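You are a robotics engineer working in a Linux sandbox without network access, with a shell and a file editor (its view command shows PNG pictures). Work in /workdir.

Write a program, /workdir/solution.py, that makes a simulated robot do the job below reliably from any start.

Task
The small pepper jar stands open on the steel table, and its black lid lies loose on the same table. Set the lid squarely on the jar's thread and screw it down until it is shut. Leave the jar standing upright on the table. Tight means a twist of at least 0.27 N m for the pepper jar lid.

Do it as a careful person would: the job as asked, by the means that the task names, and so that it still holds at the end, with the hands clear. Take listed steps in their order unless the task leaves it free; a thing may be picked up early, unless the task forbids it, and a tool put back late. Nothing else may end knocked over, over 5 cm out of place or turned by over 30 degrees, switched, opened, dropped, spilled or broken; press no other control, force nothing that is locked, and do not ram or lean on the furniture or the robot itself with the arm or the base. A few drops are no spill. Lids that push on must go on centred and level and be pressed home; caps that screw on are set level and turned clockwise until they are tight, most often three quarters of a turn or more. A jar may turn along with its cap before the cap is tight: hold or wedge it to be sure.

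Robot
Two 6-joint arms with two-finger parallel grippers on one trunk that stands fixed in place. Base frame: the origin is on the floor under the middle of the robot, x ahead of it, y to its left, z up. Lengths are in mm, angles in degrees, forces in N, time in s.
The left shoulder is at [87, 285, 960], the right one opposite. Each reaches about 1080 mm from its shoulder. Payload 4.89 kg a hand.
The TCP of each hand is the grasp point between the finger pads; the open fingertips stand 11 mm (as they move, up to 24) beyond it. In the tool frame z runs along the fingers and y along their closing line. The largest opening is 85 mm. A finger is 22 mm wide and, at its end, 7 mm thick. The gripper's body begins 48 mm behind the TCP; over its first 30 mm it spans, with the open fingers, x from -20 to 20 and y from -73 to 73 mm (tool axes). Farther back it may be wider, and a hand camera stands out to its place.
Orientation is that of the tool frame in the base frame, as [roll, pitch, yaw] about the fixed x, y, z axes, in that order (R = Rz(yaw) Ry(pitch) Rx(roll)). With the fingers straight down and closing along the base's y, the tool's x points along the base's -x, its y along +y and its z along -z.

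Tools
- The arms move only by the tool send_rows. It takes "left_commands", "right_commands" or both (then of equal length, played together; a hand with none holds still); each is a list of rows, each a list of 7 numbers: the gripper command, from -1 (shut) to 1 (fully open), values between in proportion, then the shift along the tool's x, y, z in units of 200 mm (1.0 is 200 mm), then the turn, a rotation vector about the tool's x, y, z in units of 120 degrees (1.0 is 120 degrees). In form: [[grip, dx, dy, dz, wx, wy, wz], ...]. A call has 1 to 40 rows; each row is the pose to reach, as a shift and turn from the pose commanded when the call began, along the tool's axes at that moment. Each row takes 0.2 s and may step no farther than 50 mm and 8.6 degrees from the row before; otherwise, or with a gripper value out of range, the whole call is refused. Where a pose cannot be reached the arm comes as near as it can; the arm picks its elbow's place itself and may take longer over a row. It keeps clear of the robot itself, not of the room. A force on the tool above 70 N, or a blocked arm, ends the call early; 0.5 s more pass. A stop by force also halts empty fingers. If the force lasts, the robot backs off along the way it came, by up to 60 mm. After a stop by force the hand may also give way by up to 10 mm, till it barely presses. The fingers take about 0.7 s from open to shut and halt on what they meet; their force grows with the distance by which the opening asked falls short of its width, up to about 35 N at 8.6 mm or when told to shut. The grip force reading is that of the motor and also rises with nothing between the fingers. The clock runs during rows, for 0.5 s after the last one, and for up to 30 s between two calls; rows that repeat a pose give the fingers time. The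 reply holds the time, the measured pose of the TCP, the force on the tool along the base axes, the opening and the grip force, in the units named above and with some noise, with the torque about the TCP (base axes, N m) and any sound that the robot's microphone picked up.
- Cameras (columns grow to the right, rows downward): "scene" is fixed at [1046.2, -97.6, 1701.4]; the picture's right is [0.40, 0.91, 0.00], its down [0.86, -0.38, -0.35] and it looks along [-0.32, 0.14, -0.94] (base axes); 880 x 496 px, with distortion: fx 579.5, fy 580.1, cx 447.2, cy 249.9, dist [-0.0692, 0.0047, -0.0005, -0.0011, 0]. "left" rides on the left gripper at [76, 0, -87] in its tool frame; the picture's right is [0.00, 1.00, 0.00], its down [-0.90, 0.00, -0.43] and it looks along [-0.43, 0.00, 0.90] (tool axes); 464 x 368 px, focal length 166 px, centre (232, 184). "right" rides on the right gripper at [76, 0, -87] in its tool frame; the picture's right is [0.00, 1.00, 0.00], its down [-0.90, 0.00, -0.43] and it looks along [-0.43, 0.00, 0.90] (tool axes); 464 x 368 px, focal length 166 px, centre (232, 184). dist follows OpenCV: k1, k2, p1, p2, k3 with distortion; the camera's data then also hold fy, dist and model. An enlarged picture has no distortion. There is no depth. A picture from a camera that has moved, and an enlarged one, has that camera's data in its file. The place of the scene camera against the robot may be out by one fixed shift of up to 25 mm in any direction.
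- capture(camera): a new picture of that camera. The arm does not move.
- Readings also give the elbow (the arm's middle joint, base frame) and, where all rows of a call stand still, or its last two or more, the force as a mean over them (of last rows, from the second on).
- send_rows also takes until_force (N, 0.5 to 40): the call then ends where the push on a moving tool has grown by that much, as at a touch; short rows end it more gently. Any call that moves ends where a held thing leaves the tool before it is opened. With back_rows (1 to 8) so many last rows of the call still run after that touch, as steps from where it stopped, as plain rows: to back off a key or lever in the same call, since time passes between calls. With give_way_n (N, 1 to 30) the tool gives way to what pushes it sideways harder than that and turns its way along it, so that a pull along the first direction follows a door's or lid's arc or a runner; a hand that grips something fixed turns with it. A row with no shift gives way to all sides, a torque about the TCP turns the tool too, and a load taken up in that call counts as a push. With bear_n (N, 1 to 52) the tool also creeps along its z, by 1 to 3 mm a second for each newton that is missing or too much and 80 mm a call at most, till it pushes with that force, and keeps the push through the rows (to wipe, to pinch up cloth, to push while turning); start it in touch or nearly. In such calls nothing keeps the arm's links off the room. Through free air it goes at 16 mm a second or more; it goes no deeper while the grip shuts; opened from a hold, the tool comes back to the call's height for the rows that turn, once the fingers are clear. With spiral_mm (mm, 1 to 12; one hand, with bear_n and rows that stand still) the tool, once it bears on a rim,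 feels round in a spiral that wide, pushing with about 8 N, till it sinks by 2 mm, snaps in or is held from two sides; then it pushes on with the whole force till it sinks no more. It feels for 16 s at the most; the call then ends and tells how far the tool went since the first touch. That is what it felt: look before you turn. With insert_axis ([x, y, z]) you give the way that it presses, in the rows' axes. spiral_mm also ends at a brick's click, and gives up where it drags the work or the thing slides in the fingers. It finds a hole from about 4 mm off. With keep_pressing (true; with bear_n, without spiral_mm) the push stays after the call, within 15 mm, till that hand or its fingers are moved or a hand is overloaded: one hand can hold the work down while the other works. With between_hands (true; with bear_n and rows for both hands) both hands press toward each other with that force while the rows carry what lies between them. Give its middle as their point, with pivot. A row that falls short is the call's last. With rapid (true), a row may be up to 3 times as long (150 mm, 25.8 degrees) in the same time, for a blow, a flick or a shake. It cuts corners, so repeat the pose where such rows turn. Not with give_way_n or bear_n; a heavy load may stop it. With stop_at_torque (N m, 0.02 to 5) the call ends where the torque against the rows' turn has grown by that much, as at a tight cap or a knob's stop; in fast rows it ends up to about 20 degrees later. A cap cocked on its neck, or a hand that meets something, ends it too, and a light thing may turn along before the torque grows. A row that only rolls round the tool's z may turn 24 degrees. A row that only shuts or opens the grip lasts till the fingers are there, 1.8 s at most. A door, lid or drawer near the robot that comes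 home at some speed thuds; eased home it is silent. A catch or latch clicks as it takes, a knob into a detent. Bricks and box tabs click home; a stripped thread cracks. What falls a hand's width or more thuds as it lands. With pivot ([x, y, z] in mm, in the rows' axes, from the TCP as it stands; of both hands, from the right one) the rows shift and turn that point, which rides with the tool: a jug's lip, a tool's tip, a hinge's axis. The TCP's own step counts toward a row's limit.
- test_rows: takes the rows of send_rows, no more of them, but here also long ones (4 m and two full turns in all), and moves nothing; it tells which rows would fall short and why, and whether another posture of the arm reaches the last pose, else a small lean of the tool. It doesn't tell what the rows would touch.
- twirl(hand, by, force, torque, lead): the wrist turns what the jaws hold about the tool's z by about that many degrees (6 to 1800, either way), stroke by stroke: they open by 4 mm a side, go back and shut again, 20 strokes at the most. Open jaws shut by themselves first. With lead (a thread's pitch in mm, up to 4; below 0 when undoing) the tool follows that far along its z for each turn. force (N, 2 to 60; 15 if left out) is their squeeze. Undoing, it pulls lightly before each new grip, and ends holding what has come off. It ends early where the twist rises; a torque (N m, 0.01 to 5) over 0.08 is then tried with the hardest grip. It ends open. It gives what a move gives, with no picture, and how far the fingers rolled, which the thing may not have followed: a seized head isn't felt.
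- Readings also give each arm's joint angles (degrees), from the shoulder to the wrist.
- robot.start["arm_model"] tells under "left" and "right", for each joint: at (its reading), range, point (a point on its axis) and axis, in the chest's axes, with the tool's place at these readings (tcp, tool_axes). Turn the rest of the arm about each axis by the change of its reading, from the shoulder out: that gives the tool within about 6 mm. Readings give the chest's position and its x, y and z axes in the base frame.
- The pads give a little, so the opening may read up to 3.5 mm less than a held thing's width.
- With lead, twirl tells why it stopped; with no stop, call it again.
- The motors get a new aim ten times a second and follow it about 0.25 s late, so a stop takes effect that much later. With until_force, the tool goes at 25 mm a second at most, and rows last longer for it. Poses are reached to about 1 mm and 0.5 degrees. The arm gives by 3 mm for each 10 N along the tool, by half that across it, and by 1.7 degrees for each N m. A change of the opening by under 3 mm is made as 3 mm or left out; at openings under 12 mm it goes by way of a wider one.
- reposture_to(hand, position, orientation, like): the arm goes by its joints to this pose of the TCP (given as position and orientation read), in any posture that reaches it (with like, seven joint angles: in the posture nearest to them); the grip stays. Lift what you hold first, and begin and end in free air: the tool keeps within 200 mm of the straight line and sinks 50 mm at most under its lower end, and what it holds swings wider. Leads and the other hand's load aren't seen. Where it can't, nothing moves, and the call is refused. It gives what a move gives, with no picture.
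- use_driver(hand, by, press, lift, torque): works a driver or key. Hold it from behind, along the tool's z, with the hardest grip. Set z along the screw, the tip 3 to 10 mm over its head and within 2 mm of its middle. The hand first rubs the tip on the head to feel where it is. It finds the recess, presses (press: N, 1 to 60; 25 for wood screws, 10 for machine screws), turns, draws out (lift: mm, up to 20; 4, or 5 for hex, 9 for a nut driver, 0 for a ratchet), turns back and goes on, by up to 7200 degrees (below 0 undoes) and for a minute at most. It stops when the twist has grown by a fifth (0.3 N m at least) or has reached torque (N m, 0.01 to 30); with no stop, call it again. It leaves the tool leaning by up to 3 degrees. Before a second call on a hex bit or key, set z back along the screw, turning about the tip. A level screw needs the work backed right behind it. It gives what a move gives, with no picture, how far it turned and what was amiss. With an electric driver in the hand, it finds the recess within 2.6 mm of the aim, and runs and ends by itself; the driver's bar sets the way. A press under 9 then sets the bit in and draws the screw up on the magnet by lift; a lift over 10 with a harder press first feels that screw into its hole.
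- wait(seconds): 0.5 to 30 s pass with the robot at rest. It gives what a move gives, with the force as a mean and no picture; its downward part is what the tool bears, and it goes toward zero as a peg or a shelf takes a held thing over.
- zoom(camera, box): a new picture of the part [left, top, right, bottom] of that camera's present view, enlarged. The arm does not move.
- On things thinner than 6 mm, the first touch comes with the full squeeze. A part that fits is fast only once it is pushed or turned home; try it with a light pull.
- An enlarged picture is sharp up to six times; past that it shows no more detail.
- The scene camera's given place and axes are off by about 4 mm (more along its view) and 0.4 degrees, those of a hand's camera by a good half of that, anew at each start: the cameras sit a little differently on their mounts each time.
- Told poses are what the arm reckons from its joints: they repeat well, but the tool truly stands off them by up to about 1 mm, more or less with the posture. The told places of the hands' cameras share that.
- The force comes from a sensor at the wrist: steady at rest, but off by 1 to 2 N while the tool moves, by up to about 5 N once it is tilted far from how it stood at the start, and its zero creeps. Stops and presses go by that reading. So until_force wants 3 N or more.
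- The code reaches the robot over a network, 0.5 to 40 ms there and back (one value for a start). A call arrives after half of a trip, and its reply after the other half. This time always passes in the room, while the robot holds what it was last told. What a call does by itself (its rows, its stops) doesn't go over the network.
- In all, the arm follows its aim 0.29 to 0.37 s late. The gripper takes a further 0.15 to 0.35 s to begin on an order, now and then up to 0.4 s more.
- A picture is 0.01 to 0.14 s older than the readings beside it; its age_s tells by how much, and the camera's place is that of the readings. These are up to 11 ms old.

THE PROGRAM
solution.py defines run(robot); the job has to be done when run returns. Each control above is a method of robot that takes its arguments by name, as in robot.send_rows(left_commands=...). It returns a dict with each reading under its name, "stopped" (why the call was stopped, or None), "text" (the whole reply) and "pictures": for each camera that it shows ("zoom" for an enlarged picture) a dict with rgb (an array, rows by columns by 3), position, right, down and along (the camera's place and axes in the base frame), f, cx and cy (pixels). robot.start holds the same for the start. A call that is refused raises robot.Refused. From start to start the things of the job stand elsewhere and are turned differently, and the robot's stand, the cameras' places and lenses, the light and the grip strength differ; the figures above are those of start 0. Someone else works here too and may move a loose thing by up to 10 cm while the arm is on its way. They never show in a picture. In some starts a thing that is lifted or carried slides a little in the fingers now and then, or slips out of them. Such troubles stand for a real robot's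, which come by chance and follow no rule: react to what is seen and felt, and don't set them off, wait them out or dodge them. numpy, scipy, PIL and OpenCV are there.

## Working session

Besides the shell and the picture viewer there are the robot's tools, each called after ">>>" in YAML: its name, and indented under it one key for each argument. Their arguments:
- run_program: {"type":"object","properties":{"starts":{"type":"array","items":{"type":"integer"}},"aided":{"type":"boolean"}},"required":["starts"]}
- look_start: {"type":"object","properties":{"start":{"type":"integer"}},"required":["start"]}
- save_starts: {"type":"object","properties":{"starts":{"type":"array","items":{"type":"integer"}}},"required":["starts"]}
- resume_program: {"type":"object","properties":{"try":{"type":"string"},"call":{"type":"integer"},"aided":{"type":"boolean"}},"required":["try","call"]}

Start 0 reads:
time: 0.0
left_position: [648.3, 402.8, 989.3]
left_orientation: [-180.0, 0.0, 180.0]
left_ft_force: [0.0, 0.0, 0.0]
left_torque: [0.0, 0.0, 0.0]
left_finger_gap: 85.3
left_grasp_force: 0.0
left_joint angles: [-11.5, 14.6, 0.0, 96.3, 110.9, 90.0, -11.5]
left_elbow: [165.9, 433.8, 1371.0]
right_position: [564.2, -219.1, 980.0]
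right_orientation: [180.0, 0.0, -180.0]
right_ft_force: [0.0, 0.0, 0.0]
right_torque: [0.0, 0.0, 0.0]
right_finger_gap: 85.3
right_grasp_force: 0.0
right_joint angles: [7.4, 9.1, 0.0, 104.6, 113.8, 90.0, 7.4]
right_elbow: [126.0, -404.0, 1379.9]
chest position: [0.0, 0.1, 960.1]
chest axes: [[1.0, 0.0, 0.0], [0.0, 1.0, 0.0], [0.0, 0.0, 1.0]]
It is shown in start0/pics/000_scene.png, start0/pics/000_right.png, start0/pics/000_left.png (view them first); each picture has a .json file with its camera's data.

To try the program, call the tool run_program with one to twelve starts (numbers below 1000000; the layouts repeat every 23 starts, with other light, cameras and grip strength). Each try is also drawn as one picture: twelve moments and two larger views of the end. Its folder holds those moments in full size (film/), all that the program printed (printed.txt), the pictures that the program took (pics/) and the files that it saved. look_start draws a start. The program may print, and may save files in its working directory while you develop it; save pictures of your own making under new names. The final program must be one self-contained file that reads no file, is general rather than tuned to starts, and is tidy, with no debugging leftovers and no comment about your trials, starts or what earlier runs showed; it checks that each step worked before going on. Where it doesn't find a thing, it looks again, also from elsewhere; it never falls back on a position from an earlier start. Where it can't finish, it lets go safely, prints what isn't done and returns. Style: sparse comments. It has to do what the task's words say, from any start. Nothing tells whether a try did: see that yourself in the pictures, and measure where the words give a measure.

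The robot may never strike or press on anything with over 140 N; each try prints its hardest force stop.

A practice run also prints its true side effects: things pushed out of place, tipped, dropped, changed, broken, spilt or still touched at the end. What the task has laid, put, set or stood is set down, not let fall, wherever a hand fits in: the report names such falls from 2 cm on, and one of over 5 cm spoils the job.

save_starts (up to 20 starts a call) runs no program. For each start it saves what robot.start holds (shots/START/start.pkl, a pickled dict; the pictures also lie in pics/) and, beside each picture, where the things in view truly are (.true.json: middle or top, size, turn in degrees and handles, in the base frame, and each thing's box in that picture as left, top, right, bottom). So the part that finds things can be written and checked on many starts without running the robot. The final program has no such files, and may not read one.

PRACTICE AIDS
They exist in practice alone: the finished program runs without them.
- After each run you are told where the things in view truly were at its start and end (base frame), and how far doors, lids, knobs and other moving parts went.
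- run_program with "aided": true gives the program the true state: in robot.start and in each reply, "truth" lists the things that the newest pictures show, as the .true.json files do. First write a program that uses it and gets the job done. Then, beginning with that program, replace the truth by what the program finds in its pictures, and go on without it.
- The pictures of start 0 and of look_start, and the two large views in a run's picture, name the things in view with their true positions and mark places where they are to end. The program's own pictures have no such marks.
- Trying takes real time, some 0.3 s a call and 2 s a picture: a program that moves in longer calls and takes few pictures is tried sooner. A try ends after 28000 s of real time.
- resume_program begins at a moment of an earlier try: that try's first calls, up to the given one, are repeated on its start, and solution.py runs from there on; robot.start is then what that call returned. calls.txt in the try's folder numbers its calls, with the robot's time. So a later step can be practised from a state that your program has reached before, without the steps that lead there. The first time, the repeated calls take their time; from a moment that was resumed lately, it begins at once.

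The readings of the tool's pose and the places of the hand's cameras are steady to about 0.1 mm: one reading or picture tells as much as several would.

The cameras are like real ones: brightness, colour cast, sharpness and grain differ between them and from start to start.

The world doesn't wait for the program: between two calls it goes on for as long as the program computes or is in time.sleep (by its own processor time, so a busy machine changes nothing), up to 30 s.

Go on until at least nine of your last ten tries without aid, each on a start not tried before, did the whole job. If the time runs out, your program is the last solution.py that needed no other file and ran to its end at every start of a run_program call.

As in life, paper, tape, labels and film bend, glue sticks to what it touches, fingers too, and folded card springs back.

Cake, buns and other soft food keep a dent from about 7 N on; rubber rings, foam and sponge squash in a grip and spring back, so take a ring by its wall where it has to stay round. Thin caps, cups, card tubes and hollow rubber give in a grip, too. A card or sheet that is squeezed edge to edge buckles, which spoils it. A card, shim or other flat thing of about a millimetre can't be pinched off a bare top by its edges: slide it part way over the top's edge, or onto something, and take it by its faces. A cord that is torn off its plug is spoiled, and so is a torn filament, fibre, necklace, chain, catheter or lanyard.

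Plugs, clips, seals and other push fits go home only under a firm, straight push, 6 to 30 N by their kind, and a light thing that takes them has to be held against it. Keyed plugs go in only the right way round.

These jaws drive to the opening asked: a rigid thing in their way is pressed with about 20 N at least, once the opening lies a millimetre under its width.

```bash
cd /workdir; ls -laR . | head -50; cat start0/pics/*.json; nproc; python3 -c "import cv2, scipy, numpy; print(cv2.__version__, scipy.__version__, numpy.__version__)"; python3 --version; pip list 2>/dev/null
```

```text
.:
total 16
drwxr-xr-x  4 agent agent 4096 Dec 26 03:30 .
drwxr-xr-x 22 root  root  4096 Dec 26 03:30 ..
drwxr-xr-x  2 agent agent 4096 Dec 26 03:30 pics
drwxr-xr-x  3 agent agent 4096 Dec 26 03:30 start0

./pics:
total 8
drwxr-xr-x 2 agent agent 4096 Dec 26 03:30 .
drwxr-xr-x 4 agent agent 4096 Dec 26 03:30 ..

./start0:
total 12
drwxr-xr-x 3 agent agent 4096 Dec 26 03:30 .
drwxr-xr-x 4 agent agent 4096 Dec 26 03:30 ..
drwxr-xr-x 2 agent agent 4096 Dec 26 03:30 pics

./start0/pics:
total 1200
drwxr-xr-x 2 agent agent   4096 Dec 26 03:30 .
drwxr-xr-x 3 agent agent   4096 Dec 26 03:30 ..
-rw-r--r-- 1 agent agent    194 Jan  1  1970 000_left.json
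-rw-r--r-- 1 agent agent 240335 Jan  1  1970 000_left.png
-rw-r--r-- 1 agent agent    193 Jan  1  1970 000_right.json
-rw-r--r-- 1 agent agent 296686 Jan  1  1970 000_right.png
-rw-r--r-- 1 agent agent    274 Jan  1  1970 000_scene.json
-rw-r--r-- 1 agent agent 665755 Jan  1  1970 000_scene.png
{"position": [572.5, 401.9, 1076.5], "right": [-0.0001, 1.0, -0.0002], "down": [0.9032, 0.0001, 0.4293], "along": [0.4293, -0.0001, -0.9032], "f": 166.2, "cx": 232.0, "cy": 184.0, "age_s": 0.03}{"position": [488.9, -219.7, 1068.1], "right": [-0.001, 1.0, 0.0001], "down": [0.9028, 0.0008, 0.4301], "along": [0.4301, 0.0005, -0.9028], "f": 166.2, "cx": 232.0, "cy": 184.0, "age_s": 0.018}{"position": [1046.2, -97.6, 1701.4], "right": [0.4043, 0.9146, 0.0], "down": [0.8575, -0.379, -0.348], "along": [-0.3183, 0.1407, -0.9375], "f": 579.5, "cx": 447.2, "cy": 249.9, "fy": 580.1, "dist": [-0.0692, 0.0047, -0.0005, -0.0011, 0], "model": "radial", "age_s": 0.024}2
4.12.0 1.16.1 2.3.5
Python 3.13.15
```

View /workdir/start0/pics/000_scene.png

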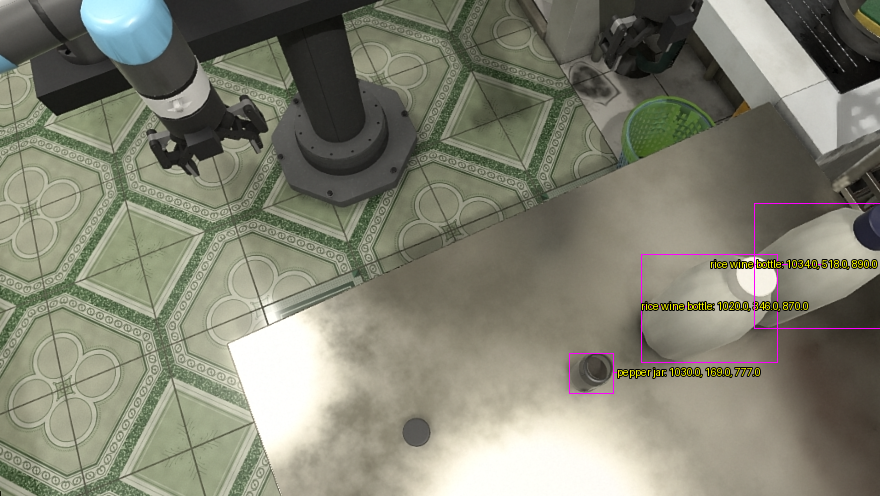

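View /workdir/start0/pics/000_right.png

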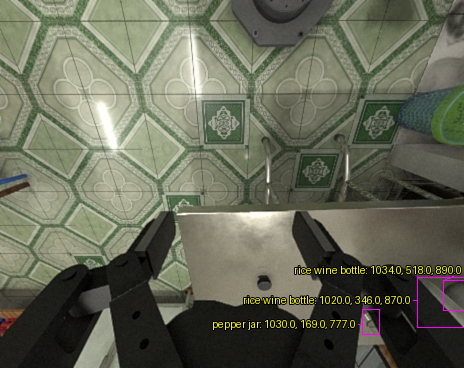

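View /workdir/start0/pics/000_left.png

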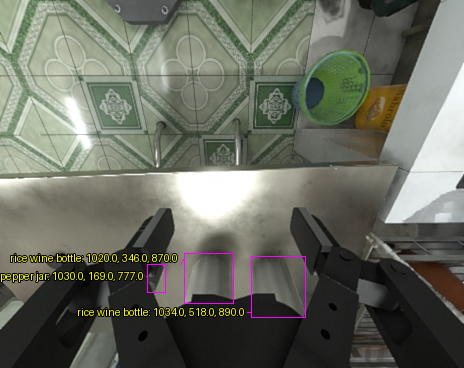

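>>> save_starts:
  starts: [0,1,2,3,4,5,6,7,8,9,10,11,12,13,14,15,16,17,18,19]

```text
shots/0: start.pkl, pics/000_scene.true.json, pics/000_right.true.json, pics/000_left.true.json
shots/1: start.pkl, pics/000_scene.true.json, pics/000_right.true.json, pics/000_left.true.json
shots/2: start.pkl, pics/000_scene.true.json, pics/000_right.true.json, pics/000_left.true.json
shots/3: start.pkl, pics/000_scene.true.json, pics/000_right.true.json, pics/000_left.true.json
shots/4: start.pkl, pics/000_scene.true.json, pics/000_right.true.json, pics/000_left.true.json
shots/5: start.pkl, pics/000_scene.true.json, pics/000_right.true.json, pics/000_left.true.json
shots/6: start.pkl, pics/000_scene.true.json, pics/000_right.true.json, pics/000_left.true.json
shots/7: start.pkl, pics/000_scene.true.json, pics/000_right.true.json, pics/000_left.true.json
shots/8: start.pkl, pics/000_scene.true.json, pics/000_right.true.json, pics/000_left.true.json
shots/9: start.pkl, pics/000_scene.true.json, pics/000_right.true.json, pics/000_left.true.json
shots/10: start.pkl, pics/000_scene.true.json, pics/000_right.true.json, pics/000_left.true.json
shots/11: start.pkl, pics/000_scene.true.json, pics/000_right.true.json, pics/000_left.true.json
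shots/12: start.pkl, pics/000_scene.true.json, pics/000_right.true.json, pics/000_left.true.json
shots/13: start.pkl, pics/000_scene.true.json, pics/000_right.true.json, pics/000_left.true.json
shots/14: start.pkl, pics/000_scene.true.json, pics/000_right.true.json, pics/000_left.true.json
shots/15: start.pkl, pics/000_scene.true.json, pics/000_right.true.json, pics/000_left.true.json
shots/16: start.pkl, pics/000_scene.true.json, pics/000_right.true.json, pics/000_left.true.json
shots/17: start.pkl, pics/000_scene.true.json, pics/000_right.true.json, pics/000_left.true.json
shots/18: start.pkl, pics/000_scene.true.json, pics/000_right.true.json, pics/000_left.true.json
shots/19: start.pkl, pics/000_scene.true.json, pics/000_right.true.json, pics/000_left.true.json
```

>>> save_starts:
  starts: [20,21,22,23,24,25,26,27,28,29,30,31,32,33,34,35,36,37,38,39]

```text
shots/20: start.pkl, pics/000_scene.true.json, pics/000_right.true.json, pics/000_left.true.json
shots/21: start.pkl, pics/000_scene.true.json, pics/000_right.true.json, pics/000_left.true.json
shots/22: start.pkl, pics/000_scene.true.json, pics/000_right.true.json, pics/000_left.true.json
shots/23: start.pkl, pics/000_scene.true.json, pics/000_right.true.json, pics/000_left.true.json
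shots/24: start.pkl, pics/000_scene.true.json, pics/000_right.true.json, pics/000_left.true.json
shots/25: start.pkl, pics/000_scene.true.json, pics/000_right.true.json, pics/000_left.true.json
shots/26: start.pkl, pics/000_scene.true.json, pics/000_right.true.json, pics/000_left.true.json
shots/27: start.pkl, pics/000_scene.true.json, pics/000_right.true.json, pics/000_left.true.json
shots/28: start.pkl, pics/000_scene.true.json, pics/000_right.true.json, pics/000_left.true.json
shots/29: start.pkl, pics/000_scene.true.json, pics/000_right.true.json, pics/000_left.true.json
shots/30: start.pkl, pics/000_scene.true.json, pics/000_right.true.json, pics/000_left.true.json
shots/31: start.pkl, pics/000_scene.true.json, pics/000_right.true.json, pics/000_left.true.json
shots/32: start.pkl, pics/000_scene.true.json, pics/000_right.true.json, pics/000_left.true.json
shots/33: start.pkl, pics/000_scene.true.json, pics/000_right.true.json, pics/000_left.true.json
shots/34: start.pkl, pics/000_scene.true.json, pics/000_right.true.json, pics/000_left.true.json
shots/35: start.pkl, pics/000_scene.true.json, pics/000_right.true.json, pics/000_left.true.json
shots/36: start.pkl, pics/000_scene.true.json, pics/000_right.true.json, pics/000_left.true.json
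shots/37: start.pkl, pics/000_scene.true.json, pics/000_right.true.json, pics/000_left.true.json
shots/38: start.pkl, pics/000_scene.true.json, pics/000_right.true.json, pics/000_left.true.json
shots/39: start.pkl, pics/000_scene.true.json, pics/000_right.true.json, pics/000_left.true.json
```

```bash
cd /workdir; cat shots/0/pics/000_scene.true.json; echo; cat shots/0/pics/000_right.true.json; echo; python3 -c "
import pickle
s=pickle.load(open('shots/0/start.pkl','rb'))
def show(d,ind=0):
    for k,v in d.items():
        if isinstance(v,dict): print(' '*ind+k+':'); show(v,ind+2)
        elif hasattr(v,'shape'): print(' '*ind+k, v.shape, v.dtype)
        else: print(' '*ind+k, repr(v))
show(s)
"
```

```text
{"time_s": 0.0, "things": [{"name": "pepper jar", "centre": [1030.0, 169.0, 777.0], "size": [52.0, 52.0, 113.0], "yaw": 125.0, "tilt": 0, "foot_top_z": [720.0, 833.0], "box": [569, 353, 613, 393]}, {"name": "rice wine bottle", "centre": [1020.0, 346.0, 870.0], "size": [120.0, 120.0, 300.0], "yaw": 0.0, "tilt": 0, "foot_top_z": [720.0, 1020.0], "box": [641, 254, 777, 362]}, {"name": "rice wine bottle", "centre": [1034.0, 518.0, 890.0], "size": [120.0, 120.0, 340.0], "yaw": 0.0, "tilt": 0, "foot_top_z": [720.0, 1060.0], "box": [754, 203, 897, 328]}]}
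{"time_s": 0.0, "things": [{"name": "pepper jar", "centre": [1030.0, 169.0, 777.0], "size": [52.0, 52.0, 113.0], "yaw": 125.0, "tilt": 0, "foot_top_z": [720.0, 833.0], "box": [362, 309, 379, 334]}, {"name": "rice wine bottle", "centre": [1020.0, 346.0, 870.0], "size": [120.0, 120.0, 300.0], "yaw": 0.0, "tilt": 0, "foot_top_z": [720.0, 1020.0], "box": [417, 277, 464, 327]}, {"name": "rice wine bottle", "centre": [1034.0, 518.0, 890.0], "size": [120.0, 120.0, 340.0], "yaw": 0.0, "tilt": 0, "foot_top_z": [720.0, 1060.0], "box": [443, 280, 464, 310]}]}
stopped None
text 'time: 0.0\nleft_position: [648.3, 402.8, 989.3]\nleft_orientation: [-180.0, 0.0, 180.0]\nleft_ft_force: [0.0, 0.0, 0.0]\nleft_torque: [0.0, 0.0, 0.0]\nleft_finger_gap: 85.3\nleft_grasp_force: 0.0\nleft_joint angles: [-11.5, 14.6, 0.0, 96.3, 110.9, 90.0, -11.5]\nleft_elbow: [165.9, 433.8, 1371.0]\nright_position: [564.2, -219.1, 980.0]\nright_orientation: [180.0, 0.0, -180.0]\nright_ft_force: [0.0, 0.0, 0.0]\nright_torque: [0.0, 0.0, 0.0]\nright_finger_gap: 85.3\nright_grasp_force: 0.0\nright_joint angles: [7.4, 9.1, 0.0, 104.6, 113.8, 90.0, 7.4]\nright_elbow: [126.0, -404.0, 1379.9]\nchest position: [0.0, 0.1, 960.1]\nchest axes: [[1.0, 0.0, 0.0], [0.0, 1.0, 0.0], [0.0, 0.0, 1.0]]'
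time 0.0
left_position [648.3, 402.8, 989.3]
left_orientation [-180.0, 0.0, 180.0]
left_ft_force [0.0, 0.0, 0.0]
left_torque [0.0, 0.0, 0.0]
left_finger_gap 85.3
left_grasp_force 0.0
left_joint angles [-11.5, 14.6, 0.0, 96.3, 110.9, 90.0, -11.5]
left_elbow [165.9, 433.8, 1371.0]
right_position [564.2, -219.1, 980.0]
right_orientation [180.0, 0.0, -180.0]
right_ft_force [0.0, 0.0, 0.0]
right_torque [0.0, 0.0, 0.0]
right_finger_gap 85.3
right_grasp_force 0.0
right_joint angles [7.4, 9.1, 0.0, 104.6, 113.8, 90.0, 7.4]
right_elbow [126.0, -404.0, 1379.9]
chest position [0.0, 0.1, 960.1]
chest axes [[1.0, 0.0, 0.0], [0.0, 1.0, 0.0], [0.0, 0.0, 1.0]]
pictures:
  scene:
    position (3,) float64
    right (3,) float64
    down (3,) float64
    along (3,) float64
    f 579.5
    cx 447.2
    cy 249.9
    fy 580.1
    dist (5,) float64
    model 'radial'
    age_s 0.024
    rgb (496, 880, 3) uint8
  right:
    position (3,) float64
    right (3,) float64
    down (3,) float64
    along (3,) float64
    f 166.2
    cx 232.0
    cy 184.0
    age_s 0.018
    rgb (368, 464, 3) uint8
  left:
    position (3,) float64
    right (3,) float64
    down (3,) float64
    along (3,) float64
    f 166.2
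    cx 232.0
    cy 184.0
    age_s 0.03
    rgb (368, 464, 3) uint8
arm_model:
  left:
    at [-11.47, 14.6, 0.0, 96.32, 110.91, 90.02, -11.48]
    range [[-170.0, 170.0], [-95.0, 112.0], [0.0, 0.0], [2.0, 164.0], [-66.0, 273.0], [-170.0, 170.0], [-175.0, 175.0]]
    point [[60.0, 420.0, 0.0], [87.4, 284.8, 0.0], [87.4, 284.8, 0.0], [166.4, 434.4, 411.3], [525.2, 507.3, 271.4], [550.5, 382.8, 271.4], [648.5, 402.7, 171.3]]
    axis [[0.0, 0.0, -1.0], [-0.1989, 0.98, 0.0], [0.0, 0.0, 0.0], [-0.1989, 0.98, 0.0], [0.1989, -0.98, 0.0], [0.98, 0.1989, -0.0002], [0.0002, -0.0003, 1.0]]
    slides [False, False, False, False, False, False, False]
    tcp [648.4, 402.8, 29.3]
    tool_axes [[-1.0, 0.0002, 0.0002], [0.0002, 1.0, 0.0003], [-0.0002, 0.0003, -1.0]]
  right:
    at [7.42, 9.07, 0.0, 104.64, 113.75, 89.97, 7.38]
    range [[-170.0, 170.0], [-95.0, 112.0], [0.0, 0.0], [2.0, 164.0], [-66.0, 273.0], [-170.0, 170.0], [-175.0, 175.0]]
    point [[60.0, -420.0, 0.0], [42.2, -283.2, 0.0], [42.2, -283.2, 0.0], [125.6, -404.4, 419.7], [481.5, -358.1, 262.0], [465.1, -232.1, 262.0], [564.3, -219.2, 162.1]]
    axis [[0.0, 0.0, 1.0], [-0.1291, 0.9916, 0.0], [0.0, 0.0, 0.0], [-0.1291, 0.9916, 0.0], [0.1291, -0.9916, 0.0], [-0.9916, -0.1291, -0.0006], [0.0005, 0.0006, -1.0]]
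    slides [False, False, False, False, False, False, False]
    tcp [564.3, -219.1, 20.0]
    tool_axes [[-1.0, -0.0006, -0.0005], [-0.0006, 1.0, 0.0006], [0.0005, 0.0006, -1.0]]
```

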